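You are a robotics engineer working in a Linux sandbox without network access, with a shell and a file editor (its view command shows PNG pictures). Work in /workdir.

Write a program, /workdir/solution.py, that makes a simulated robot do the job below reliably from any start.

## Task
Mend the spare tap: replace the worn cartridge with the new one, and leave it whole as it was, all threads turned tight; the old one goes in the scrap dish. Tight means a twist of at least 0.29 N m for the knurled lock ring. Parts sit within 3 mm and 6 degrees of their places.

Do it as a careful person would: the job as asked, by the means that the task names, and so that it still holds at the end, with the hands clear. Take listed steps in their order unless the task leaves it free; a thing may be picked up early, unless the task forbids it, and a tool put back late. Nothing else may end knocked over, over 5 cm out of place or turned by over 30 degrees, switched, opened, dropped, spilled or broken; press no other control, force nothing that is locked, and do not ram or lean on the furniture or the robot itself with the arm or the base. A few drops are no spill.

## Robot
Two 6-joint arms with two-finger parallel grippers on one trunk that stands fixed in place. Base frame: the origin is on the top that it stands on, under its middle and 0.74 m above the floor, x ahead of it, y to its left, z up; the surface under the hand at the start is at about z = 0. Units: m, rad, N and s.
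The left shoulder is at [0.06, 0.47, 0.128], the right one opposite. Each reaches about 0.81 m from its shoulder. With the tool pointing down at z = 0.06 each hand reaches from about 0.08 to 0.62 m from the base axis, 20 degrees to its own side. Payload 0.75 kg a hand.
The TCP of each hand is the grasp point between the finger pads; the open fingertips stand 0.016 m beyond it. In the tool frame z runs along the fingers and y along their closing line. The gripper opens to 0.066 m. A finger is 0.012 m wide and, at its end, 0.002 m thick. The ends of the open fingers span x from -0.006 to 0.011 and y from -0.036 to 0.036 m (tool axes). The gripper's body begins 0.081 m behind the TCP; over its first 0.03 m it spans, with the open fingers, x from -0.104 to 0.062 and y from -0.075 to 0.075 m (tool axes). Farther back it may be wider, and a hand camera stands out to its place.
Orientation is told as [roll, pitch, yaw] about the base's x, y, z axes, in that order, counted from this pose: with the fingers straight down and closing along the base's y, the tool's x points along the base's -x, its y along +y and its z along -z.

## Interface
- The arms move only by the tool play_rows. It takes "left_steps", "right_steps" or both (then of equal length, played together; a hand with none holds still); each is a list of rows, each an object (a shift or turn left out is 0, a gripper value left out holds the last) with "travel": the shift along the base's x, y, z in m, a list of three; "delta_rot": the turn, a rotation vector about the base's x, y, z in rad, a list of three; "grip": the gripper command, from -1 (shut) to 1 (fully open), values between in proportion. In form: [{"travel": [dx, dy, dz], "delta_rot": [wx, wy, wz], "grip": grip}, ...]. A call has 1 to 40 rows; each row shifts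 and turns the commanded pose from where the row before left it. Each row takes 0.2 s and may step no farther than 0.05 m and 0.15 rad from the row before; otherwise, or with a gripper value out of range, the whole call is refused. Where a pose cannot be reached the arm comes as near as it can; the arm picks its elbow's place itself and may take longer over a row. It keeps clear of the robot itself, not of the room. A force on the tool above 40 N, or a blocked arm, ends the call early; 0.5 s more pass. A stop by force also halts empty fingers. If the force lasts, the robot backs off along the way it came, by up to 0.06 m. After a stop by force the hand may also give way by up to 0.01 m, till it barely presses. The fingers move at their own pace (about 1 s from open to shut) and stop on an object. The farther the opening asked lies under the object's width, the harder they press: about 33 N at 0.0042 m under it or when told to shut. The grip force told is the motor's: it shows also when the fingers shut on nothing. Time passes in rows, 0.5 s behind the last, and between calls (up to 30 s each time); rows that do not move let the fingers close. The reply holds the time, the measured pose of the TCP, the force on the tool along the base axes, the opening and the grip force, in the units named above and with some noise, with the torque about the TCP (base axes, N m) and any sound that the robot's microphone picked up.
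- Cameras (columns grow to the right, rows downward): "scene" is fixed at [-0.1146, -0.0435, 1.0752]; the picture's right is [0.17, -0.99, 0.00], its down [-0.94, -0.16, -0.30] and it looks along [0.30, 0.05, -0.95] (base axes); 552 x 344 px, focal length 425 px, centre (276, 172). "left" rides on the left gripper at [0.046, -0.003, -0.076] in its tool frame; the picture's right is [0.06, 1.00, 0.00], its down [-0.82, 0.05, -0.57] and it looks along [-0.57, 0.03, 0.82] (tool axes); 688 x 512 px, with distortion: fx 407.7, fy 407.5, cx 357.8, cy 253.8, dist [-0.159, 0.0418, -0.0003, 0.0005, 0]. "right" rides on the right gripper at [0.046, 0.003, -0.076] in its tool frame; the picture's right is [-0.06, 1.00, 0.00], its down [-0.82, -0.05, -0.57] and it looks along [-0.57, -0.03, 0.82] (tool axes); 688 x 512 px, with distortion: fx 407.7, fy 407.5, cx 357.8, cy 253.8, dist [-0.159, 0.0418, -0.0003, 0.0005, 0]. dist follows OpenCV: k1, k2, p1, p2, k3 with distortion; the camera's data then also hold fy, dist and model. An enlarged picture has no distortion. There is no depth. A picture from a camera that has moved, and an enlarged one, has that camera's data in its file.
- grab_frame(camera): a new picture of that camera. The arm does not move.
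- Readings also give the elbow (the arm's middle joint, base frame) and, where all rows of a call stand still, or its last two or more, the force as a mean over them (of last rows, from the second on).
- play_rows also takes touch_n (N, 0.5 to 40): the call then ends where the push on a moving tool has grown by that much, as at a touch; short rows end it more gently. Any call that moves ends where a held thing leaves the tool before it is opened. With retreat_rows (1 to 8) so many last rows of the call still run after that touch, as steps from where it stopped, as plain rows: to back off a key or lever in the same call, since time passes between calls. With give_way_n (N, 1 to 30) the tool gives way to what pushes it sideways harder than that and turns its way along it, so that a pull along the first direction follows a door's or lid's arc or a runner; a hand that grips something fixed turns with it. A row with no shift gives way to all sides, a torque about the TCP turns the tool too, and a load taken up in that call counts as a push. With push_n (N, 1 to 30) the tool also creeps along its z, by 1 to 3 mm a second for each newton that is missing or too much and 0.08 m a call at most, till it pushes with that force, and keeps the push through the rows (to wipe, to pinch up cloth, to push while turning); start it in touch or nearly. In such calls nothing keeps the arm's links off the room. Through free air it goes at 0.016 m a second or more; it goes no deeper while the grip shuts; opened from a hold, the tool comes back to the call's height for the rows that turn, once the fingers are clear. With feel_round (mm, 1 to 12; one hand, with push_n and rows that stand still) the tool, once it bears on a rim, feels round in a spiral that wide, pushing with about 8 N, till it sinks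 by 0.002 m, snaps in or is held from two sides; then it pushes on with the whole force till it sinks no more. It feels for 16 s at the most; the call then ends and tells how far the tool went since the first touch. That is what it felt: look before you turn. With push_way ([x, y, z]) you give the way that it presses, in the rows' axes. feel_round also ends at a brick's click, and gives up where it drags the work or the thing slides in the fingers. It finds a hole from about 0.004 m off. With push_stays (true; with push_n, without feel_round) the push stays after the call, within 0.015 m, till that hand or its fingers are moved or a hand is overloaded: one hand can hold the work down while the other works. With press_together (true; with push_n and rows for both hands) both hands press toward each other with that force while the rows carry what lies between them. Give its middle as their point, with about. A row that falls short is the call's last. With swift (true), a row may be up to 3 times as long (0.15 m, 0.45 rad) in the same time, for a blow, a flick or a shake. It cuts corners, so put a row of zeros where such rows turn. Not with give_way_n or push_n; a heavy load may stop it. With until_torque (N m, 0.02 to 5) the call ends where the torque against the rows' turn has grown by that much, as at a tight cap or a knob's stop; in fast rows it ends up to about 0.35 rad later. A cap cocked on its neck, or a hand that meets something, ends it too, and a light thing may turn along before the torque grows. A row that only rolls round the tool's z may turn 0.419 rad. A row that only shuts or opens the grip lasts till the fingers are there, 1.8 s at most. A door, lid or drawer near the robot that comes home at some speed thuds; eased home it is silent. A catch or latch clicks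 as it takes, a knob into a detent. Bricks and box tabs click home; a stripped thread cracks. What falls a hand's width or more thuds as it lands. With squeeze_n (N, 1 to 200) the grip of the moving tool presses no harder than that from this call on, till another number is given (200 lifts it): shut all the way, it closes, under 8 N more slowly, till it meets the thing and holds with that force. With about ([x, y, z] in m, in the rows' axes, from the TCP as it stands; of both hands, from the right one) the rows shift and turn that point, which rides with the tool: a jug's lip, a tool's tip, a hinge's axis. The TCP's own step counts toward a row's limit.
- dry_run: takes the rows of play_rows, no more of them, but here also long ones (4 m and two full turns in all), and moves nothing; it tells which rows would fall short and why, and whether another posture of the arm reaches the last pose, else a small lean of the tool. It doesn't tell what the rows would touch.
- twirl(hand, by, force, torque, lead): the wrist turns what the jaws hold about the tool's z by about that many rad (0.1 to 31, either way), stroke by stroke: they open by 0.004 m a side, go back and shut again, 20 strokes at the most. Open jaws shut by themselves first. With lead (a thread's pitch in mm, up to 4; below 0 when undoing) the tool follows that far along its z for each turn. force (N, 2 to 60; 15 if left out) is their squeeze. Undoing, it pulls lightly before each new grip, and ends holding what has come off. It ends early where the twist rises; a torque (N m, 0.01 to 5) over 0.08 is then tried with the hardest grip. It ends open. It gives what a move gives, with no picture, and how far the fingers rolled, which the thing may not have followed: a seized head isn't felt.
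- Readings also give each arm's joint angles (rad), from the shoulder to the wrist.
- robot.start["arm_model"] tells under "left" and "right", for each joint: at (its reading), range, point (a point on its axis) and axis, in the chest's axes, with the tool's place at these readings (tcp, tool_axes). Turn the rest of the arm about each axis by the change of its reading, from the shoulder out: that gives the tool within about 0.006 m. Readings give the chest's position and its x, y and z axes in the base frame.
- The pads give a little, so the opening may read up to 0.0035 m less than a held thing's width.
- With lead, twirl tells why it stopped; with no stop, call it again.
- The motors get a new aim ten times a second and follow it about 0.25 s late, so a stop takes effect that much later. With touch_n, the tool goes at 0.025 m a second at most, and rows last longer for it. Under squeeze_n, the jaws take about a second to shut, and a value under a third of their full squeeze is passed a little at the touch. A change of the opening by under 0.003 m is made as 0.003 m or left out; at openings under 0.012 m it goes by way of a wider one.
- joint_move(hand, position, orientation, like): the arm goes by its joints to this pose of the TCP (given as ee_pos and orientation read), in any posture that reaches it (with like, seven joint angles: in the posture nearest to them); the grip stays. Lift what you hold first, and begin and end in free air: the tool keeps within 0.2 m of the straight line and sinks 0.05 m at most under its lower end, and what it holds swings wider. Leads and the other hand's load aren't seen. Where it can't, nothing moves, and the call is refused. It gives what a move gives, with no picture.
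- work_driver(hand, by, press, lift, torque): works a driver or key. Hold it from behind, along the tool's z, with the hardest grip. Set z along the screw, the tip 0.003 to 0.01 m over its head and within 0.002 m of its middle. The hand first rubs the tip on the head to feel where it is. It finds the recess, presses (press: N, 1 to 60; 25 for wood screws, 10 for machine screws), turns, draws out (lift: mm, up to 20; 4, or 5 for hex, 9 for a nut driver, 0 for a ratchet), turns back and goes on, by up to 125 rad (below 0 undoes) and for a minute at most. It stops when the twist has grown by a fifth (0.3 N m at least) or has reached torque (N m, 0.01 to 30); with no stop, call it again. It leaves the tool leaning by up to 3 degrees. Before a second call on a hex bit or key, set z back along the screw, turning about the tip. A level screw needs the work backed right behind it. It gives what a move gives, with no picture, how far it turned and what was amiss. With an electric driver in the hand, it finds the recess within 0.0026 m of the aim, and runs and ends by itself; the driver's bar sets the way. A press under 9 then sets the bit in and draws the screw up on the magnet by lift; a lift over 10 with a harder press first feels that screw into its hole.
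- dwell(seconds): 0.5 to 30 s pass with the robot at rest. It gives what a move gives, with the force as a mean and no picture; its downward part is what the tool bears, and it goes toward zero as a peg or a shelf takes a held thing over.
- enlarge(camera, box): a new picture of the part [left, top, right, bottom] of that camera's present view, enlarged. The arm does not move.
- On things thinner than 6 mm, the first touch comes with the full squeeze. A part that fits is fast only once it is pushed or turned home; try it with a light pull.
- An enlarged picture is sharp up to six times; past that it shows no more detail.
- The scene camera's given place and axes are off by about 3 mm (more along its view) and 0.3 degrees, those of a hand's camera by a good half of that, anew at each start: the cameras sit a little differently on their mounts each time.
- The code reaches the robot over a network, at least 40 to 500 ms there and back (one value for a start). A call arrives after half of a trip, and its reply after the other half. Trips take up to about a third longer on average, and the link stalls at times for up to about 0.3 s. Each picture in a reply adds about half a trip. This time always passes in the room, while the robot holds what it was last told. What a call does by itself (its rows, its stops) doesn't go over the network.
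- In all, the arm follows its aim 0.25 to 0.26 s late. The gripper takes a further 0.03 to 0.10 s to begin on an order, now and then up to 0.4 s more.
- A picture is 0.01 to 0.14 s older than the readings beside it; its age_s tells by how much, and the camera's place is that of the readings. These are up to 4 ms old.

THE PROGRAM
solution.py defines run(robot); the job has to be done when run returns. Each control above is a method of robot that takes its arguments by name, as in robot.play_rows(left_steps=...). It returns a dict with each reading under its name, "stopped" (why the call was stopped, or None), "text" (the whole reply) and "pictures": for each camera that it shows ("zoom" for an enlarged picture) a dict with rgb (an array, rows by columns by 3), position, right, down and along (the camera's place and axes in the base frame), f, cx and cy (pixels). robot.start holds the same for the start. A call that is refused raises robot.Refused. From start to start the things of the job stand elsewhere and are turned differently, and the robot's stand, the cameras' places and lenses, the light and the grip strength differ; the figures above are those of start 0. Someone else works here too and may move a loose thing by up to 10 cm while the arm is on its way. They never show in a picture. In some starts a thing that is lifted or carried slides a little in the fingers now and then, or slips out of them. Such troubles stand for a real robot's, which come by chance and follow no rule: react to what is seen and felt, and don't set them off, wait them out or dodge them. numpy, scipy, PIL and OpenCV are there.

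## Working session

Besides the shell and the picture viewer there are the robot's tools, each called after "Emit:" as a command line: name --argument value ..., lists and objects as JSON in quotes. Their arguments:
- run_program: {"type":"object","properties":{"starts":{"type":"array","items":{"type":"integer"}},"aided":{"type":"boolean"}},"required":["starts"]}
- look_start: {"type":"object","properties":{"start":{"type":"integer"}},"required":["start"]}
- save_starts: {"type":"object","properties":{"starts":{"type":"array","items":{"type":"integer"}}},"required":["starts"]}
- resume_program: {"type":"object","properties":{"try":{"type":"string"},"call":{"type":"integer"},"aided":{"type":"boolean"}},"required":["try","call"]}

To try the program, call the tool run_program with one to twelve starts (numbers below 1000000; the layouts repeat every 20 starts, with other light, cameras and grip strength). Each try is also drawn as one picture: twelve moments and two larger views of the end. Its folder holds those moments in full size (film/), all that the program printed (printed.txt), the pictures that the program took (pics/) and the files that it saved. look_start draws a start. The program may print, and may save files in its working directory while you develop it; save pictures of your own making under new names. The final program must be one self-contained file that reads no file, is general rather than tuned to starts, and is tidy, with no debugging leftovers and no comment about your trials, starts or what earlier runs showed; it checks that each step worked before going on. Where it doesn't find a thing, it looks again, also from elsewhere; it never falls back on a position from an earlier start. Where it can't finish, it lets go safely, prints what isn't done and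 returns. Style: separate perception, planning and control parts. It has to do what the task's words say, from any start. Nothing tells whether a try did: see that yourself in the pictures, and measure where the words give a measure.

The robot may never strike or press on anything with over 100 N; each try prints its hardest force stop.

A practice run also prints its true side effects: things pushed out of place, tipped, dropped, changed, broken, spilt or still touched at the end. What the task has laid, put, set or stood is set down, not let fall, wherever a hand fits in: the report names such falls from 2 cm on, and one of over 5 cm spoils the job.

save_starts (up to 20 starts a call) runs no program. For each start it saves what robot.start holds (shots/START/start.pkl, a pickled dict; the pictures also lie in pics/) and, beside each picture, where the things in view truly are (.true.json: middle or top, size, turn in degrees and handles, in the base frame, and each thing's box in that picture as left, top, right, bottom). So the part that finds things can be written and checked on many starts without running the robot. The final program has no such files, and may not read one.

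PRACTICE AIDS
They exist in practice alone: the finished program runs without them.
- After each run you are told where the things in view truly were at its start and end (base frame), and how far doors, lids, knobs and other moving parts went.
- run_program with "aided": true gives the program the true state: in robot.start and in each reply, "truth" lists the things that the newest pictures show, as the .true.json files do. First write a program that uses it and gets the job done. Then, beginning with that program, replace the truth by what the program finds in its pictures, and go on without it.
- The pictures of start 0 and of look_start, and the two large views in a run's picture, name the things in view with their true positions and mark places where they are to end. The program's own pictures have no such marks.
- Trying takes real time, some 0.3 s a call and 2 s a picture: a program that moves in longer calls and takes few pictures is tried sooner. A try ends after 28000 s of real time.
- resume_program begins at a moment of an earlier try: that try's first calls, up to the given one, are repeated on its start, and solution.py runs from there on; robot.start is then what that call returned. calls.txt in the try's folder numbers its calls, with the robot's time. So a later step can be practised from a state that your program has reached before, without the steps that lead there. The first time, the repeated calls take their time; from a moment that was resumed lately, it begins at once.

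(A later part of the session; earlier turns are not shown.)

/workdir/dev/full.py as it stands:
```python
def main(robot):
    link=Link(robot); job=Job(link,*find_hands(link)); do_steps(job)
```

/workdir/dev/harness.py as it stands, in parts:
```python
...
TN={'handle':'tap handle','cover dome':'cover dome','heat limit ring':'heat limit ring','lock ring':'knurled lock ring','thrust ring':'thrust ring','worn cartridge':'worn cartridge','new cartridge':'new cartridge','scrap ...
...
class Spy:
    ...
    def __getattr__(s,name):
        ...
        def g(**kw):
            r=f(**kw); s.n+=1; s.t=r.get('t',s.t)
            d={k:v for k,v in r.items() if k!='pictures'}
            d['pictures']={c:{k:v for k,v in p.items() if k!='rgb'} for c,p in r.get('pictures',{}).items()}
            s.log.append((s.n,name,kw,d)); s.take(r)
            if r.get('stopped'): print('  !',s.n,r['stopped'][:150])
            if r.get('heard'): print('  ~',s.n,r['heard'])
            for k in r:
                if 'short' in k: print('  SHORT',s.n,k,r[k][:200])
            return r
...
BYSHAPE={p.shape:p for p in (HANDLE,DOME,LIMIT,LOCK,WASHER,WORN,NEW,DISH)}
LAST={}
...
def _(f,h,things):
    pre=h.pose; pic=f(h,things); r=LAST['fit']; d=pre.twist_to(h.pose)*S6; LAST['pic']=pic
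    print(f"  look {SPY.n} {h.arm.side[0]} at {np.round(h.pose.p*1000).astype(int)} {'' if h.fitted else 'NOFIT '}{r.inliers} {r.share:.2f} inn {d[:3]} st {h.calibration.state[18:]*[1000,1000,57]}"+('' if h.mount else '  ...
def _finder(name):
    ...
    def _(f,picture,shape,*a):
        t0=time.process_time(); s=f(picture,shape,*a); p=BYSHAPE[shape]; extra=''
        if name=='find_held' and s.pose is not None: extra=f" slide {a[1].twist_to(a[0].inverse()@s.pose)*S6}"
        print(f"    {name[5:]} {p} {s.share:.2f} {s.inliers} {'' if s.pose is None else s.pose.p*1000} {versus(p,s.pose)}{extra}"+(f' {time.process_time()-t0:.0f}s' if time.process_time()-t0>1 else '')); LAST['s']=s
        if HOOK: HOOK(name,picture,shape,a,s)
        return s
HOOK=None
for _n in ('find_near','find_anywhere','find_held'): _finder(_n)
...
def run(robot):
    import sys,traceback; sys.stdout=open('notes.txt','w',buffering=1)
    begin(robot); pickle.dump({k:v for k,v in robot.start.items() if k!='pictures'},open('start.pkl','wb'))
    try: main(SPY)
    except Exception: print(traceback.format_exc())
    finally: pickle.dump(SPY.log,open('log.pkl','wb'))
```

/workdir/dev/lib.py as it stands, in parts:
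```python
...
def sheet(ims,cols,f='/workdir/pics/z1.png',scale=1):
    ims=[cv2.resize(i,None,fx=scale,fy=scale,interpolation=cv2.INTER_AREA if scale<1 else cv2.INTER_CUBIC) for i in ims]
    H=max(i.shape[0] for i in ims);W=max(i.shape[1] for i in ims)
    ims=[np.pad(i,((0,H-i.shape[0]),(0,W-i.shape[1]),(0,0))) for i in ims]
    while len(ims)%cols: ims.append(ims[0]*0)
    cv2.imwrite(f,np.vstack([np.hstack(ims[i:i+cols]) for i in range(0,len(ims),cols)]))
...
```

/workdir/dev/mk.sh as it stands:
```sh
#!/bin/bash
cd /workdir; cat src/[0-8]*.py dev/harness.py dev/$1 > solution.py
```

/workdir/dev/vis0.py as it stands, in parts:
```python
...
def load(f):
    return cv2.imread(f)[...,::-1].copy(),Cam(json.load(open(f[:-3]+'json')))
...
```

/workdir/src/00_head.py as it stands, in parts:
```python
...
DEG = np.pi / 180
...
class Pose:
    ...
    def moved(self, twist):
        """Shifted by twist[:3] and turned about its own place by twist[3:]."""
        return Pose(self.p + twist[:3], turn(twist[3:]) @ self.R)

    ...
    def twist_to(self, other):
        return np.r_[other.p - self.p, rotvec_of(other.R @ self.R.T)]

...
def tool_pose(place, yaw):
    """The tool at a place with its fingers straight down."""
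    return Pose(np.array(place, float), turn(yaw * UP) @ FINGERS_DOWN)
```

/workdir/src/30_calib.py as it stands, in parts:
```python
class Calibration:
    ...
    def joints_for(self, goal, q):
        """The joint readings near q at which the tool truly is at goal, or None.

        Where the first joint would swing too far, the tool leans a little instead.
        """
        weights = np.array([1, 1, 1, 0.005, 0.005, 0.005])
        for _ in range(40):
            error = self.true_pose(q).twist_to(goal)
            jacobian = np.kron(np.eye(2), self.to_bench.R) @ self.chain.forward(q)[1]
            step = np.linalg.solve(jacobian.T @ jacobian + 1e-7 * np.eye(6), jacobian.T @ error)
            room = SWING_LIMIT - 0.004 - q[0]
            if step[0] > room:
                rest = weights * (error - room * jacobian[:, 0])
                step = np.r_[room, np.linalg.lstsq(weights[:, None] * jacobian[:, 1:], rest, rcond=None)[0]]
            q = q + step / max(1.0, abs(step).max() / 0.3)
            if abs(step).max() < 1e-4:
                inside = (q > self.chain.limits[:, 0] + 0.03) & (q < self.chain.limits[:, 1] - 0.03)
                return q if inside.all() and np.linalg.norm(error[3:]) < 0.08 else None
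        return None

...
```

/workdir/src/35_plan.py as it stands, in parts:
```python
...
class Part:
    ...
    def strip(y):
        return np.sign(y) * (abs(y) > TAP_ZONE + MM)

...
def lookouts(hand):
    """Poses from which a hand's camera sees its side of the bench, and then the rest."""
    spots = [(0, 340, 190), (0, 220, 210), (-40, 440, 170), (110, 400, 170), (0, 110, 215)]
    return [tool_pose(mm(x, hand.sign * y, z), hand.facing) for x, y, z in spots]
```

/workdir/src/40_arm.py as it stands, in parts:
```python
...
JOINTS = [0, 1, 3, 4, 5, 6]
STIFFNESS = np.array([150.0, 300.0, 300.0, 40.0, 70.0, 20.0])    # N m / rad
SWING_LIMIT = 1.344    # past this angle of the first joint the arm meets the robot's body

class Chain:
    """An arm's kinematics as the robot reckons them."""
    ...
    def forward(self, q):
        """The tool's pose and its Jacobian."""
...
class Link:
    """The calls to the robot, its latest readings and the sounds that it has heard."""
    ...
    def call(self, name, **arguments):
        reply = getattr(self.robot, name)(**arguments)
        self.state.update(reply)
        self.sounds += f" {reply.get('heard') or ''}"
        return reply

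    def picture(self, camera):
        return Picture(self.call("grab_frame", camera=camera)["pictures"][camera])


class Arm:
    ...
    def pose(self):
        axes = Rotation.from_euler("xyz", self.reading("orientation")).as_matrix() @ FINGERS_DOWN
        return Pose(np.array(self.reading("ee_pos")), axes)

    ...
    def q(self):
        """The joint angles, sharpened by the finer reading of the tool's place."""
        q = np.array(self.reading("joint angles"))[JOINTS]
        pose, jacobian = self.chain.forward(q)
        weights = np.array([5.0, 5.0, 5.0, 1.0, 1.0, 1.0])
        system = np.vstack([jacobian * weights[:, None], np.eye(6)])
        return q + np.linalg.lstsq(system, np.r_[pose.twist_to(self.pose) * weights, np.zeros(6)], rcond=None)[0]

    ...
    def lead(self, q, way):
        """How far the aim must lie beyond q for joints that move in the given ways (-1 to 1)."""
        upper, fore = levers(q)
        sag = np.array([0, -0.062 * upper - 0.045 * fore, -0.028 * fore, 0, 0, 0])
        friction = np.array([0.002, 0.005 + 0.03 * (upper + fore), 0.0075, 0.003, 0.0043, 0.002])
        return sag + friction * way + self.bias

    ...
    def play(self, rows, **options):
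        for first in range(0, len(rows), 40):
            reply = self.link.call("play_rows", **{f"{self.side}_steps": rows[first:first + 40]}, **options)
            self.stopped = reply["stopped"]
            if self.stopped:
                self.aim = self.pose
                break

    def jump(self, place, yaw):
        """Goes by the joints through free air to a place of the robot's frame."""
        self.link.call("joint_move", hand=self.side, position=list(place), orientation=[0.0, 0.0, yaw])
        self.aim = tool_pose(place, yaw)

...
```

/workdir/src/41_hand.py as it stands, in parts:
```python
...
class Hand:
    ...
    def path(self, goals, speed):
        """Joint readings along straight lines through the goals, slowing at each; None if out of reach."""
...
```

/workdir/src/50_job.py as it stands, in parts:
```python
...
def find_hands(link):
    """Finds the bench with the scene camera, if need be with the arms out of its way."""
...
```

View /workdir/runs/019_start14/film/10_153s.png

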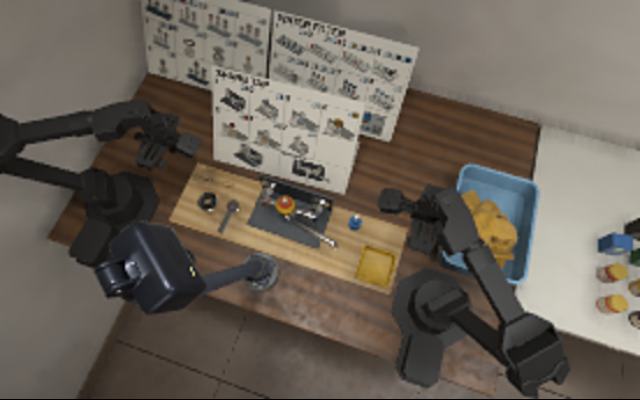

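```bash
cd /workdir; python3 - <<'E'
import sys; sys.path.insert(0,'dev')
from lib import *
ims=[cv2.imread(sorted(glob.glob(f'shots/{i}/pics/*scene.png'))[0]) for i in range(20)]
for i,im in enumerate(ims): cv2.putText(im,str(i),(5,30),0,1,(0,255,0),2)
sheet(ims,4,scale=0.72)
E
```

```text
(no output)
```

View /workdir/pics/z1.png

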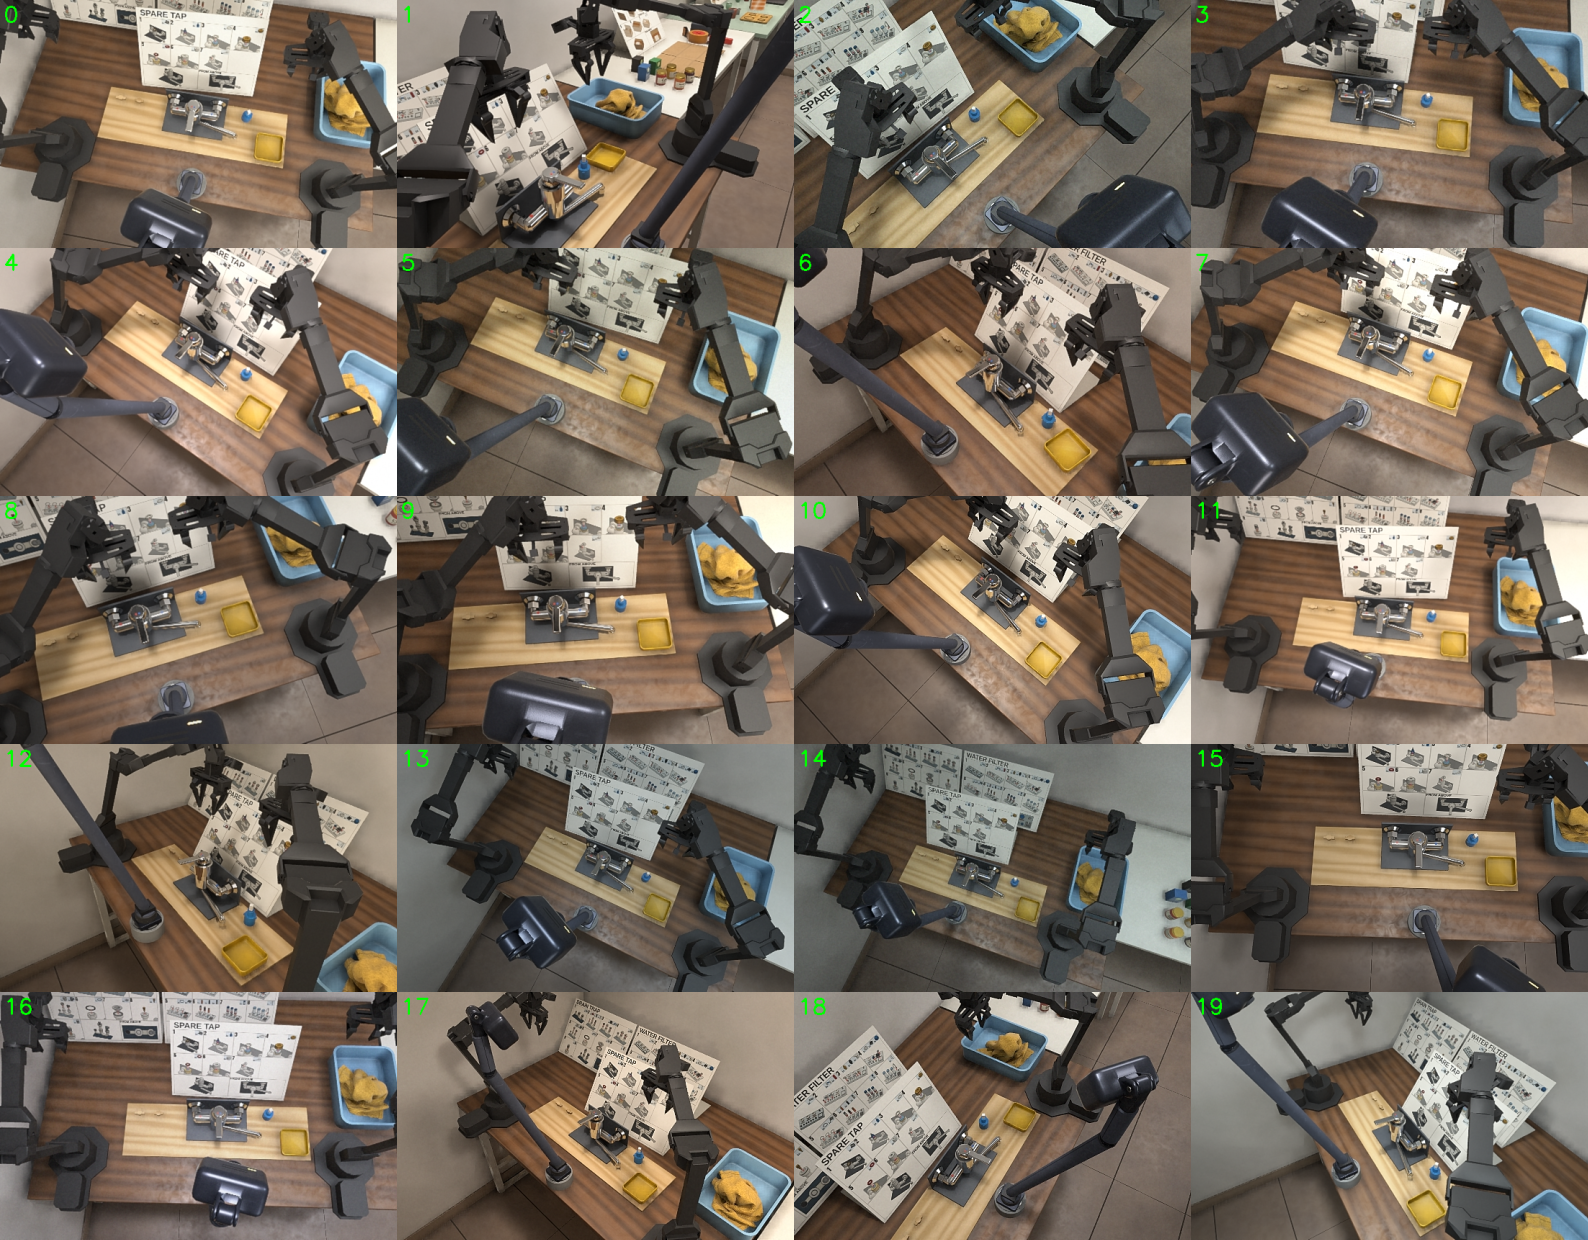

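```bash
cd /workdir; cat dev/full2.py; python3 - <<'E'
import sys; sys.path.insert(0,'dev')
from lib import *
log=pickle.load(open('runs/019_start14/log.pkl','rb')); st=pickle.load(open('runs/019_start14/start.pkl','rb'))
ch=Chain(st,'left')
def ik(goal,q):
    for _ in range(30):
        p,J=ch.forward(q); q=q+np.linalg.solve(J.T@J+1e-8*np.eye(6),J.T@p.twist_to(goal))
    return q
aim=None
for n,name,kw,r in log:
    if name=='joint_move' and kw['hand']=='left': aim=tool_pose(kw['position'],kw['orientation'][2]); q=np.array(r['left_joint angles'])[JOINTS]
    if name=='play_rows' and 'left_steps' in kw:
        mx=0
        for i,row in enumerate(kw['left_steps']):
            aim=aim.moved(np.r_[row.get('travel',[0,0,0]),row.get('delta_rot',[0,0,0])]); q=ik(aim,q); mx=max(mx,q[0])
            if n in(26,48): print(n,i+1,aim.p*1000,np.degrees(q))
        print(n,'max q1 %.2f'%np.degrees(mx),np.degrees(q-np.array(r['left_joint angles'])[JOINTS]),[k for k in r if 'reach' in k])
    if n>50: break
E
```

```text
def main(robot):
    link=Link(robot); job=Job(link,*find_hands(link)); do_steps(job,0,1)
    h=job.left; q=h.calibration.joints_for(tool_pose(mm(0,0,215),-1.57),h.arm.q)
    for z in (215,133):
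        q=h.calibration.joints_for(tool_pose(mm(0,0,z),-1.57),h.arm.q)
        rows=[];p=h.arm.aim;qs=np.arange(75,79,0.1)
        for v in qs:
            q[0]=v*DEG; g_=h.arm.chain.forward(q)[0]; t=p.twist_to(g_); rows.append({'travel':list(t[:3]),'delta_rot':list(t[3:])}); p=g_
        r=link.call('dry_run',left_steps=rows); t=r.get('left hand would fall short')
        print('   limit',t and qs[int(t.split()[1].strip(','))-1])
    do_steps(job,1)
3 max q1 52.79 [ 0.2  -0.22 -0.26 -0.03  0.05  0.16] []
5 max q1 68.15 [-0.09 -0.95 -0.12  0.08 -0.13 -0.17] []
9 max q1 76.92 [ 0.08 -1.5  -0.18  0.03 -0.06  0.05] []
11 max q1 76.73 [-0.   -1.46 -0.35  0.02  0.03 -0.  ] []
12 max q1 76.72 [ 0.  -1.5 -0.3 -0.1 -0.  -0. ] []
13 max q1 76.72 [ 0.   -1.34 -0.32 -0.03 -0.19 -0.02] []
14 max q1 76.72 [ 0.11 -1.56 -0.68 -0.09 -0.05 -0.01] []
15 max q1 76.58 [ 0.08 -1.05 -0.34 -0.12  0.04  0.33] []
17 max q1 73.15 [-0.06 -1.06 -0.27  0.14 -0.15 -0.13] []
18 max q1 72.69 [-0.01 -0.85 -0.54  0.05  0.03 -0.09] []
19 max q1 72.59 [-0.01 -0.89 -0.53  0.06 -0.12 -0.13] []
20 max q1 72.59 [-0.01 -0.98 -0.22  0.07 -0.15 -0.17] []
21 max q1 72.61 [-0.01 -0.98 -0.53  0.19 -0.06 -0.22] []
22 max q1 72.61 [-0.   -0.94 -0.4   0.24  0.   -0.27] []
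23 max q1 72.59 [ 0.11 -0.96 -0.66 -0.14  0.16  0.21] []
24 max q1 72.48 [ 0.06 -0.99 -0.43 -0.02  0.06  0.32] []
26 1 [149.61 133.71  79.11] [ 72.52   2.7  116.67   5.36  57.12  49.6 ]
26 2 [149.39 126.73 113.92] [ 72.87   0.94 111.49   5.05  64.03  46.85]
26 3 [149.31 119.92 148.66] [ 73.2   -0.03 105.65   4.8   70.81  44.  ]
26 4 [149.36 113.73 181.  ] [73.5  -0.24 99.58  4.61 77.06 41.27]
26 5 [149.98 109.1  183.69] [73.63  1.7  96.64  4.53 79.87 40.03]
26 6 [150.09 107.37 191.51] [73.7   1.83 94.97  4.49 81.41 39.34]
26 7 [150.15 106.5  195.43] [73.73  1.91 94.12  4.47 82.18 39.  ]
26 8 [152.2   88.08 195.67] [74.36  5.35 89.71  4.13 83.09 31.92]
26 9 [154.26  69.67 195.93] [74.92  8.82 85.07  3.83 84.16 24.75]
26 10 [156.32  51.27 196.22] [75.41 12.34 80.14  3.57 85.39 17.5 ]
26 11 [158.4   32.88 196.54] [75.83 15.97 74.88  3.36 86.84 10.17]
26 12 [160.48  14.52 196.88] [76.2  19.74 69.17  3.21 88.54  2.77]
26 13 [162.57  -3.81 197.24] [76.51 23.75 62.87  3.12 90.57 -4.69]
26 14 [164.03 -16.46 197.49] [76.7  26.73 58.04  3.09 92.24 -9.88]
26 15 [164.68 -22.15 197.61] [ 76.78  28.14  55.7    3.09  93.08 -12.22]
26 16 [164.39 -24.84 197.7 ] [ 76.81  28.8   54.61   3.27  93.48 -13.28]
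26 17 [164.52 -25.99 197.72] [ 76.83  29.09  54.1    3.27  93.67 -13.75]
26 18 [164.59 -26.61 197.74] [ 76.84  29.26  53.83   3.27  93.77 -14.01]
26 19 [164.62 -26.93 197.74] [ 76.84  29.34  53.69   3.27  93.82 -14.14]
26 20 [164.62 -26.93 197.74] [ 76.84  29.34  53.69   3.27  93.82 -14.14]
26 21 [165.21 -24.94 205.59] [ 76.72  28.2   54.12   3.27  93.58 -14.03]
26 max q1 76.84 [ 0.12 -1.43 -0.37  0.06 -0.1   0.07] []
28 max q1 76.94 [ 0.1  -1.39 -0.22  0.05 -0.05  0.29] []
29 max q1 76.90 [ 0.07 -1.67 -0.64  0.12  0.12  0.2 ] []
30 max q1 76.85 [ 0.07 -1.17 -0.97  0.08  0.54  0.22] []
31 max q1 76.84 [ 0.07 -1.13 -1.14  0.13  0.21  0.25] []
32 max q1 76.84 [ 0.07 -1.42 -0.56  0.08 -0.02  0.29] []
33 max q1 76.86 [ 0.14 -1.32 -0.67  0.1   0.2   0.34] []
34 max q1 76.81 [ 0.1  -1.38 -0.51  0.12  0.02  0.26] []
35 max q1 76.88 [ 0.12 -1.32 -0.69 -0.03  0.02  0.02] []
36 max q1 76.65 [ 0.4  -0.71 -0.17 -0.04 -0.07  0.17] []
38 max q1 73.65 [ 0.42 -0.66 -0.22 -0.14 -0.15  0.36] []
39 max q1 73.74 [ 0.23 -0.87 -0.31  0.19  0.04  0.16] []
40 max q1 73.62 [ 0.22 -0.82 -0.35 -0.14 -0.01  0.12] []
41 max q1 73.60 [ 0.09 -0.75 -0.37 -0.09  0.04  0.37] []
42 max q1 73.58 [ 0.15 -0.74 -0.39 -0.13 -0.    0.26] []
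43 max q1 73.55 [ 0.29 -0.66 -0.45 -0.   -0.1   0.31] []
44 max q1 73.63 [ 0.23 -0.66 -0.45 -0.    0.18  0.32] []
45 max q1 73.53 [ 0.23 -0.57 -0.32 -0.01 -0.15 -0.08] []
46 max q1 73.49 [ 0.21 -0.71 -0.52 -0.21  0.14  0.57] []
48 1 [128.78 205.98  77.49] [ 73.48 -10.01 131.61   3.18  55.39 -17.23]
48 2 [128.78 205.98  77.49] [ 73.48 -10.01 131.61   3.18  55.39 -17.23]
48 3 [128.6  204.74  75.91] [ 73.6   -9.27 131.18   3.17  55.63 -17.12]
48 4 [131.35 182.27 102.89] [ 74.21  -7.95 123.9    3.16  61.49 -16.51]
48 5 [134.28 159.94 129.82] [ 74.73  -6.01 116.22   3.13  67.15 -15.99]
48 6 [137.32 137.72 156.72] [ 75.18  -3.53 108.06   3.1   72.74 -15.55]
48 7 [139.83 120.06 178.15] [ 75.49  -1.16 101.13   3.06  77.24 -15.24]
48 8 [140.98 112.14 187.78] [ 75.63   0.02  97.86   3.05  79.29 -15.11]
48 9 [141.72 107.11 193.91] [ 75.71   0.81  95.73   3.04  80.62 -15.04]
48 10 [141.93 105.67 195.66] [ 75.73   1.04  95.11   3.04  81.   -15.01]
48 11 [147.35  71.42 196.21] [ 76.21   7.52  86.75   2.96  82.75 -14.53]
48 12 [152.74  37.22 196.83] [ 76.62  14.29  77.27   2.89  85.35 -14.13]
48 13 [158.01   3.09 197.49] [ 76.96  21.63  66.15   2.86  89.   -13.79]
48 14 [160.13 -13.85 197.9 ] [ 77.01  25.64  59.74   3.25  91.34 -13.69]
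48 15 [161.64 -21.34 198.09] [ 76.95  27.56  56.58   3.45  92.56 -13.69]
48 16 [162.18 -24.73 198.17] [ 76.95  28.47  55.08   3.52  93.14 -13.69]
48 17 [162.43 -26.26 198.21] [ 76.95  28.88  54.39   3.55  93.41 -13.68]
48 18 [162.62 -27.42 198.24] [ 76.95  29.2   53.86   3.57  93.62 -13.68]
48 19 [162.63 -27.5  198.24] [ 76.95  29.22  53.82   3.57  93.64 -13.68]
48 20 [162.63 -27.5  198.24] [ 76.95  29.22  53.82   3.57  93.64 -13.68]
48 21 [162.8  -25.6  206.05] [ 76.95  28.08  54.24   3.4   93.39 -13.8 ]
48 max q1 77.01 [  0.35   7.28 -14.68   0.42   5.1    0.41] ['left hand out of reach, approached as far as the arm can']
50 max q1 77.01 [  0.24   7.28 -16.99   0.38   6.41   0.33] []
```

```bash
cd /workdir; cat > dev/e16.py <<'E'
def main(robot):
    link=Link(robot); L,R=find_hands(link)
    import io,contextlib
    for h in (L,R):
      sg=h.sign
      print(h.arm.side,np.degrees(h.arm.chain.limits).round(1).tolist(), np.degrees(h.arm.q))
      for q2,q3,q6 in ((0,97,-15),(10,83,-15),(21.6,66,-14),(29,54,-14),(29,54,56),(29,54,-120),(29,54,120),(35,50,-14),(7,119,-14),(-7,133,-14),(-20,140,-14)):
        q=np.radians([70,q2,q3,3,180-q2-q3-3,q6])
        rows=[];p=h.arm.aim;qs=np.r_[70,np.arange(75.5,79,0.1)]
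        for v in qs:
            q[0]=v*DEG; g_=h.arm.chain.forward(q)[0]; t=p.twist_to(g_); rows.append({'travel':list(t[:3]),'delta_rot':list(t[3:])}); p=g_
        with contextlib.redirect_stdout(io.StringIO()): r=link.call('dry_run',**{h.arm.side+'_steps':rows})
        t=r.get(h.arm.side+' hand would fall short')
        print('   limit',q2,q3,q6,g_.p*1000,t and round(qs[int(t.split()[1].strip(','))-1],1), t and t[t.find('('):][:300])
E
dev/mk.sh e16.py
```

```text
(no output)
```

Emit:
run_program --starts '[14]'

```text
start 14: the program ran to its end; ended at 16 s after 24 calls; force stops 0; side effects: none; picture: runs/020_start14/film.png
truly, at the start (base frame, m): new cartridge middle [0.218, -0.205, 0.047], turned -60.0 degrees; cover dome middle [0.173, -0.02, 0.129], turned -90.0 degrees; tap handle middle [0.14, -0.02, 0.168], turned -90.0 degrees; scrap dish inside top [0.118, -0.295, 0.013], turned -90.0 degrees; yellow t-shirt middle [0.319, -0.557, 0.037], its own corners (two of the hem, then the upper outer ends) [[0.323, -0.636, 0.006], [0.315, -0.564, 0.006], [0.417, -0.508, 0.006], [0.242, -0.612, 0.006]], the middle of its top edge [0.342, -0.473, 0.01], 21% lying open; washing basket middle [0.328, -0.56, 0.04], turned 0.0 degrees; scrap dish middle [0.118, -0.295, 0.022], turned -90.0 degrees; trap leaflet middle [0.617, 0.412, 0.133], turned -90.0 degrees
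truly, at the end (base frame, m): new cartridge middle [0.218, -0.205, 0.047], turned -60.0 degrees; cover dome middle [0.173, -0.02, 0.129], turned -90.0 degrees; tap handle middle [0.14, -0.02, 0.168], turned -90.0 degrees; scrap dish inside top [0.118, -0.295, 0.013], turned -90.0 degrees; scrap dish middle [0.118, -0.295, 0.022], turned -90.0 degrees; yellow t-shirt middle [0.319, -0.557, 0.037], its own corners (two of the hem, then the upper outer ends) [[0.323, -0.636, 0.006], [0.315, -0.564, 0.006], [0.417, -0.508, 0.006], [0.242, -0.612, 0.006]], the middle of its top edge [0.342, -0.473, 0.01], 21% lying open; washing basket middle [0.328, -0.56, 0.04], turned 0.0 degrees; tap leaflet middle [0.39, 0.066, 0.133], turned -88.0 degrees; tap stand middle [0.181, -0.047, 0.065], turned -90.0 degrees; tap parts board middle [0.158, -0.02, 0.01], turned -90.0 degrees
```

```bash
cd /workdir; cat runs/020*/notes.txt
```

```text
left [[-175.0, 175.0], [-104.0, 70.0], [2.0, 178.0], [-175.0, 175.0], [-105.0, 126.0], [-175.0, 175.0]] [ 52.8 -32.1 117.8  -0.2  95.4 -36.6]
   limit 0 97 -15 [120.8 107.1 192.4] 77.5 (row 22: the arm would meet the robot's body; short by 0.003 m and 0.017 rad; no clear posture reaches the last pose from here; it does with the tool turned by [0.017, 0.262, -0.017] rad about the base axes)
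   limit 10 83 -15 [130.9  55.  198.3] 77.3 (row 20: the arm would meet the robot's body; short by 0.003 m and 0.0 rad; no clear posture reaches the last pose from here; it does with the tool turned by [0.017, 0.262, -0.017] rad about the base axes)
   limit 21.6 66 -14 [141.5   0.9 198.5] 77.3 (row 20: the arm would meet the robot's body; short by 0.004 m and 0.0 rad; no clear posture reaches the last pose from here; it does with the tool turned by [0.017, 0.262, -0.017] rad about the base axes)
   limit 29 54 -14 [147.2 -28.3 199. ] 77.1 (row 18: the arm would meet the robot's body; short by 0.003 m and 0.0 rad; no clear posture reaches the last pose from here; it does with the tool turned by [-0.175, 0.192, 0.0] rad about the base axes)
   limit 29 54 56 [147.3 -28.3 199. ] 77.2 (row 19: the arm would meet the robot's body; short by 0.004 m and 0.0 rad; no clear posture reaches the last pose from here; it does with the tool turned by [-0.244, 0.105, 0.0] rad about the base axes)
   limit 29 54 -120 [147.2 -28.2 199. ] 77.1 (row 18: the arm would meet the robot's body; short by 0.003 m and 0.0 rad; no clear posture reaches the last pose from here; it does with the tool turned by [-0.244, 0.087, 0.0] rad about the base axes)
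   limit 29 54 120 [147.3 -28.2 199. ] 77.1 (row 18: the arm would meet the robot's body; short by 0.003 m and 0.0 rad; no clear posture reaches the last pose from here; it does with the tool turned by [-0.175, 0.192, 0.0] rad about the base axes)
   limit 35 50 -14 [151.9 -52.3 166.7] 77.2 (row 19: the arm would meet the robot's body; short by 0.004 m and 0.0 rad; no clear posture reaches the last pose from here; it does with the tool turned by [-0.175, 0.192, 0.0] rad about the base axes)
   limit 7 119 -14 [119.3 126.   43. ] 77.4 (row 21: the arm would meet the robot's body; short by 0.003 m and 0.017 rad; no clear posture reaches the last pose from here; it does with the tool turned by [0.0, 0.262, -0.017] rad about the base axes)
   limit -7 133 -14 [105.2 197.7  57.5] 77.4 (row 21: the arm would meet the robot's body; short by 0.003 m and 0.017 rad; no clear posture reaches the last pose from here; it does with the tool turned by [0.0, 0.262, -0.017] rad about the base axes)
   limit -20 140 -14 [ 94.5 248.8  81.1] 77.4 (row 21: the arm would meet the robot's body; short by 0.003 m and 0.017 rad; no clear posture reaches the last pose from here; it does with the tool turned by [0.0, 0.262, -0.017] rad about the base axes)
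right [[-175.0, 175.0], [-104.0, 70.0], [2.0, 178.0], [-175.0, 175.0], [-105.0, 126.0], [-175.0, 175.0]] [ 43.9 -36.7 120.2   0.1  97.6 -45.9]
   limit 0 97 -15 [ 121.  -106.9  192.3] 77.5 (row 22: the arm would meet the robot's body; short by 0.003 m and 0.017 rad; no clear posture reaches the last pose from here; it does with the tool turned by [-0.192, 0.175, 0.017] rad about the base axes)
   limit 10 83 -15 [131.1 -54.9 198.3] 77.4 (row 21: the arm would meet the robot's body; short by 0.003 m and 0.0 rad; no clear posture reaches the last pose from here; it does with the tool turned by [-0.192, 0.175, 0.017] rad about the base axes)
   limit 21.6 66 -14 [141.6  -0.7 198.5] 77.3 (row 20: the arm would meet the robot's body; short by 0.003 m and 0.0 rad; no clear posture reaches the last pose from here; it does with the tool turned by [-0.017, 0.262, 0.017] rad about the base axes)
   limit 29 54 -14 [147.3  28.4 199. ] 77.2 (row 19: the arm would meet the robot's body; short by 0.004 m and 0.0 rad; no clear posture reaches the last pose from here; it does with the tool turned by [0.175, 0.192, 0.0] rad about the base axes)
   limit 29 54 56 [147.4  28.4 199. ] 77.2 (row 19: the arm would meet the robot's body; short by 0.004 m and 0.0 rad; no clear posture reaches the last pose from here; it does with the tool turned by [0.105, 0.244, 0.017] rad about the base axes)
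   limit 29 54 -120 [147.2  28.3 199. ] 77.2 (row 19: the arm would meet the robot's body; short by 0.004 m and 0.0 rad; no clear posture reaches the last pose from here; it does with the tool turned by [0.244, 0.087, 0.0] rad about the base axes)
   limit 29 54 120 [147.4  28.3 199. ] 77.2 (row 19: the arm would meet the robot's body; short by 0.003 m and 0.0 rad; no clear posture reaches the last pose from here; it does with the tool turned by [0.175, 0.192, 0.0] rad about the base axes)
   limit 35 50 -14 [152.   52.4 166.6] 77.2 (row 19: the arm would meet the robot's body; short by 0.003 m and 0.0 rad; no clear posture reaches the last pose from here; it does with the tool turned by [0.175, 0.192, 0.0] rad about the base axes)
   limit 7 119 -14 [ 119.5 -125.9   42.9] 77.5 (row 22: the arm would meet the robot's body; short by 0.004 m and 0.017 rad; no clear posture reaches the last pose from here; it does with the tool turned by [-0.192, 0.175, 0.017] rad about the base axes)
   limit -7 133 -14 [ 105.4 -197.6   57.4] 77.5 (row 22: the arm would meet the robot's body; short by 0.003 m and 0.017 rad; no clear posture reaches the last pose from here; it does with the tool turned by [-0.192, 0.175, 0.017] rad about the base axes)
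   limit -20 140 -14 [  94.8 -248.6   81.1] 77.7 (row 24: the arm would meet the robot's body; short by 0.004 m and 0.017 rad; no clear posture reaches the last pose from here; it does with the tool turned by [-0.192, 0.175, 0.017] rad about the base axes)
```

```bash
cd /workdir; python3 - <<'E'
import re
def sub(f,a,b):
    s=open(f).read(); assert a in s,(f,a); open(f,'w').write(s.replace(a,b))
sub('src/40_arm.py','SWING_LIMIT = 1.344 ','SWING_LIMIT = 1.338 ')
sub('src/30_calib.py','SWING_LIMIT - 0.004','SWING_LIMIT - 0.002')
sub('src/40_arm.py','''            if self.stopped:
                self.aim = self.pose
                break
''','''            if self.stopped:
                self.aim = self.pose
                break
            if "out of reach" in reply["text"]:
                self.stopped = "out of reach"
                self.aim = self.chain.forward(self.q + self.lead(self.q, 0))[0]
                break
''')
sub('src/35_plan.py','''    spots = [(0, 340, 190), (0, 220, 210), (-40, 440, 170), (110, 400, 170), (0, 110, 215)]''','''    spots = [(20, 325, 190), (0, 220, 210), (110, 400, 170), (0, 110, 215)]''')
sub('dev/harness.py',"if 'short' in k:","if 'short' in k or 'reach' in k or 'leant' in k:")
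sub('dev/harness.py',"print('  SHORT',s.n,k,r[k][:200])","print('  SHORT',s.n,k,str(r[k])[:200])")
# keep every sighting problem for offline work
sub('dev/harness.py',"        if HOOK: HOOK(name,picture,shape,a,s)","""        if HOOK: HOOK(name,picture,shape,a,s)
        CASES.append(dict(n=SPY.n,kind=name,part=p.name,cam=(picture.pose.p,picture.pose.R),mount=LAST.get('mount'),args=flat(a),found=flat(s.pose),share=s.share,inliers=s.inliers,truth=SPY.truth.get(TN[p.name]) if TN[p.name] in SPY.fresh else None,origin=ORIGIN))""")
sub('dev/harness.py',"HOOK=None","""HOOK=None; CASES=[]
def flat(a):
    if isinstance(a,Pose): return ('pose',a.p,a.R)
    if isinstance(a,Shape): return ('shape',BYSHAPE[a].name)
    if isinstance(a,(list,tuple)): return [flat(x) for x in a]
    return a""")
sub('dev/harness.py',"LAST['pic']=pic","LAST['pic']=pic; LAST['mount']=(flat(h.mount),h.arm.opening,h.arm.side)")
sub('dev/harness.py',"finally: pickle.dump(SPY.log,open('log.pkl','wb'))","finally: pickle.dump(SPY.log,open('log.pkl','wb')); pickle.dump(CASES,open('cases.pkl','wb'))")
E
cat src/20_camera.py | sed -n 1,135p; ls runs/019_start14/pics | head -20; dev/mk.sh full.py
```

```text
# =============================================================================
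# Perception
# =============================================================================

def remembered(method):
    """Works a picture's map out only once."""
    def lookup(self, argument):
        key = method.__name__, argument
        if key not in self.kept:
            self.kept[key] = method(self, argument)
    return lookup


class Picture:
    """An image with its lens, and the camera's pose as the robot reads it."""

    def __init__(self, data):
        self.rgb = cv2.GaussianBlur(np.asarray(data["rgb"], np.float32), (0, 0), 0.8)
        self.size = np.array(self.rgb.shape[1::-1])
        u, _, vt = np.linalg.svd(np.array([data["right"], data["down"], data["along"]], float).T)
        self.pose = Pose(np.array(data["position"], float), u @ vt)
        self.focal = np.array([data["f"], data.get("fy", data["f"])], float)
        self.centre = np.array([data["cx"], data["cy"]], float) - 0.5
        self.dist = np.array(data.get("dist", np.zeros(5)), float)
        self.mask = np.ones(self.rgb.shape[:2], bool)
        self.kept = {}

    def at(self, pose):
        """The same picture with its camera put at another pose."""
        other = copy.copy(self)
        other.pose = pose
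        return other

    def project(self, points):
        local = (np.asarray(points) - self.pose.p) @ self.pose.R
        xy = local[..., :2] / np.maximum(local[..., 2:], 1e-3)
        x, y = xy[..., 0], xy[..., 1]
        r2 = np.minimum(x * x + y * y, 2.0)
        k1, k2, p1, p2, k3 = self.dist
        gain = 1 + r2 * (k1 + r2 * (k2 + r2 * k3))
        u = x * gain + 2 * p1 * x * y + p2 * (r2 + 2 * x * x)
        v = y * gain + p1 * (r2 + 2 * y * y) + 2 * p2 * x * y
        return np.stack([u, v], -1) * self.focal + self.centre

    def shows(self, pixels, margin=5, masked=True):
        """Which pixels lie in the picture and are not behind the fingers."""
        inside = ((pixels > margin) & (pixels < self.size - margin - 1)).all(-1)
        if not masked:
            return inside
        index = np.where(inside[..., None], pixels, 0).astype(int)
        return inside & self.mask[index[..., 1], index[..., 0]]

    def normals(self, points, tangents, outward):
        """Pixels of edge points, and the edges' normals in the picture."""
        pixels = self.project(points)
        along = unit(self.project(points + 1e-4 * tangents) - pixels)
        normal = np.stack([-along[..., 1], along[..., 0]], -1)
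        side = ((self.project(points + 1e-4 * outward) - pixels) * normal).sum(-1, keepdims=True)
        return pixels, normal * np.where(side < 0, -1, 1)

    @remembered
    def tone(self, name):
        """A one-channel image of how light, or how warm and light, each pixel is."""
        weights = {"light": (0.5, 0.5, 0), "warm": (2, 0, -1.2)}[name]
        return np.maximum(self.rgb @ np.float32(weights), 0)

    @remembered
    def colour(self, name):
        """How strongly each pixel has the named colour; from 1 on it clearly has it."""
        r, g, b = self.rgb.transpose(2, 0, 1)
        if name == "yellow":
            return (np.minimum(r, 1.25 * g) - b) / (r + 10) / 0.55
        return {"red": r - g - 0.8 * abs(g - b), "blue": b - r}[name] / 25

    @remembered
    def dots(self, colour):
        """Middles of the small round blobs of a colour."""
        strength = self.colour(colour)
        count, labels, stats, _ = cv2.connectedComponentsWithStats((strength > 1).astype(np.uint8))
        dots = []
        for label in range(1, count):
            x, y, w, h, area = stats[label]
            if not (15 <= area <= 1500 and area > 0.6 * w * h and max(w, h) < 2.2 * min(w, h)):
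                continue
            window = slice(max(y - 3, 0), y + h + 3), slice(max(x - 3, 0), x + w + 3)
            blob = labels[window] == label
            level = strength[window] / np.percentile(strength[window][blob], 80)
            weight = np.clip((level - 0.35) / 0.3, 0, 1) * cv2.dilate(blob.astype(np.uint8), np.ones((5, 5)))
            moments = cv2.moments(weight.astype(np.float32))
            dots.append([window[1].start + moments["m10"] / moments["m00"],
                         window[0].start + moments["m01"] / moments["m00"]])
        return np.array(dots).reshape(-1, 2)

    @remembered
    def grain(self, blur):
        """The direction of the nearby edges as the cosine and sine of twice their normal's angle."""
        dy, dx = np.gradient(self.rgb, axis=(0, 1))
        xx, yy, xy = (dx * dx).sum(2), (dy * dy).sum(2), (dx * dy).sum(2)
        grain = np.dstack([xx - yy, 2 * xy]) / (xx + yy + 60)[..., None]
        return cv2.GaussianBlur(grain, (0, 0), blur) * max(1.0, blur / 2)


def sample(image, pixels):
    """Bilinear values of an image at pixels of any array shape."""
    flat = np.asarray(pixels, np.float32).reshape(-1, 2)
    count, width = len(flat), 1024
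    grid = np.zeros((count // width + 1, width, 2), np.float32)
    grid.reshape(-1, 2)[:count] = flat
    values = cv2.remap(image, grid, None, cv2.INTER_LINEAR, borderMode=cv2.BORDER_REPLICATE)
    return values.reshape((-1,) + image.shape[2:])[:count].reshape(pixels.shape[:-1] + image.shape[2:])


def find_edges(image, pixels, normals, reach):
    """Offset and strength of the best edge within reach along each normal.

    In a one-channel image the edge must rise along the normal; in a colour
    image any change of colour counts.
    """
    if not len(pixels):
        return np.zeros(0), np.zeros(0)
    steps = np.arange(-reach - 1.5, reach + 1.51, 0.5)
    along = np.stack([-normals[:, 1], normals[:, 0]], 1)
    grid = (pixels[:, None, None] + steps[None, :, None, None] * normals[:, None, None]
            + np.arange(-2.0, 2.1)[None, None, :, None] * along[:, None, None])
    profile = sample(image, grid).mean(2)
    rise = profile[:, 4:] - profile[:, :-4]
    if rise.ndim == 3:
        rise = np.linalg.norm(rise, axis=2)
    steps = steps[3:-3]
    before, middle, after = rise[:, :-2], rise[:, 1:-1], rise[:, 2:]
    peaks = np.where((middle >= before) & (middle >= after), middle, 0)
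    best = (np.sqrt(np.maximum(peaks, 0)) * np.exp(-0.5 * (steps / reach) ** 2)).argmax(1)
    pick = np.arange(len(pixels)), best
    bend = np.minimum(before[pick] - 2 * middle[pick] + after[pick], -1e-6)
000_left.json
000_left.png
000_right.json
000_right.png
000_scene.json
000_scene.png
005_left.json
005_left.png
007_left.json
007_left.png
013_left.json
013_left.png
021_left.json
021_left.png
033_left.json
033_left.png
036_left.json
036_left.png
049_left.json
049_left.png
```

Emit:
run_program --starts '[14]' --aided true

```text
start 14: the program ran to its end; ended at 564 s after 226 calls; force stops 28, the hardest at 56 N; side effects: mx worn is still touched; mx thrust is still touched; picture: runs/021_start14/film.png
truly, at the start (base frame, m): new cartridge middle [0.218, -0.205, 0.047], turned -60.0 degrees; cover dome middle [0.173, -0.02, 0.129], turned -90.0 degrees; tap handle middle [0.14, -0.02, 0.168], turned -90.0 degrees; scrap dish inside top [0.118, -0.295, 0.013], turned -90.0 degrees; yellow t-shirt middle [0.319, -0.557, 0.037], its own corners (two of the hem, then the upper outer ends) [[0.323, -0.636, 0.006], [0.315, -0.564, 0.006], [0.417, -0.508, 0.006], [0.242, -0.612, 0.006]], the middle of its top edge [0.342, -0.473, 0.01], 21% lying open; washing basket middle [0.328, -0.56, 0.04], turned 0.0 degrees; scrap dish middle [0.118, -0.295, 0.022], turned -90.0 degrees; trap leaflet middle [0.617, 0.412, 0.133], turned -90.0 degrees
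truly, at the end (base frame, m): new cartridge middle [0.218, -0.205, 0.047], turned -60.0 degrees; thrust ring middle [0.221, 0.258, 0.102], turned -102.0 degrees; heat limit ring middle [0.219, 0.193, 0.023], turned -90.0 degrees; knurled lock ring middle [0.129, 0.283, 0.02], turned 150.0 degrees; cover dome middle [0.139, 0.214, 0.029], turned -90.0 degrees; tap handle middle [0.124, 0.146, 0.025], turned -91.0 degrees; worn cartridge middle [0.222, 0.258, 0.102], turned -100.0 degrees; scrap dish inside top [0.118, -0.295, 0.013], turned -90.0 degrees; scrap dish middle [0.118, -0.295, 0.022], turned -90.0 degrees; tap leaflet middle [0.39, 0.066, 0.133], turned -88.0 degrees; tap stand middle [0.181, -0.048, 0.065], turned -90.0 degrees; tap parts board middle [0.159, -0.021, 0.01], turned -90.0 degrees; yellow t-shirt middle [0.319, -0.557, 0.037], its own corners (two of the hem, then the upper outer ends) [[0.323, -0.636, 0.006], [0.315, -0.564, 0.006], [0.417, -0.508, 0.006], [0.242, -0.612, 0.006]], the middle of its top edge [0.342, -0.473, 0.01], 21% lying open; washing basket middle [0.328, -0.56, 0.04], turned 0.0 degrees; trap leaflet middle [0.617, 0.412, 0.133], turned -90.0 degrees
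```

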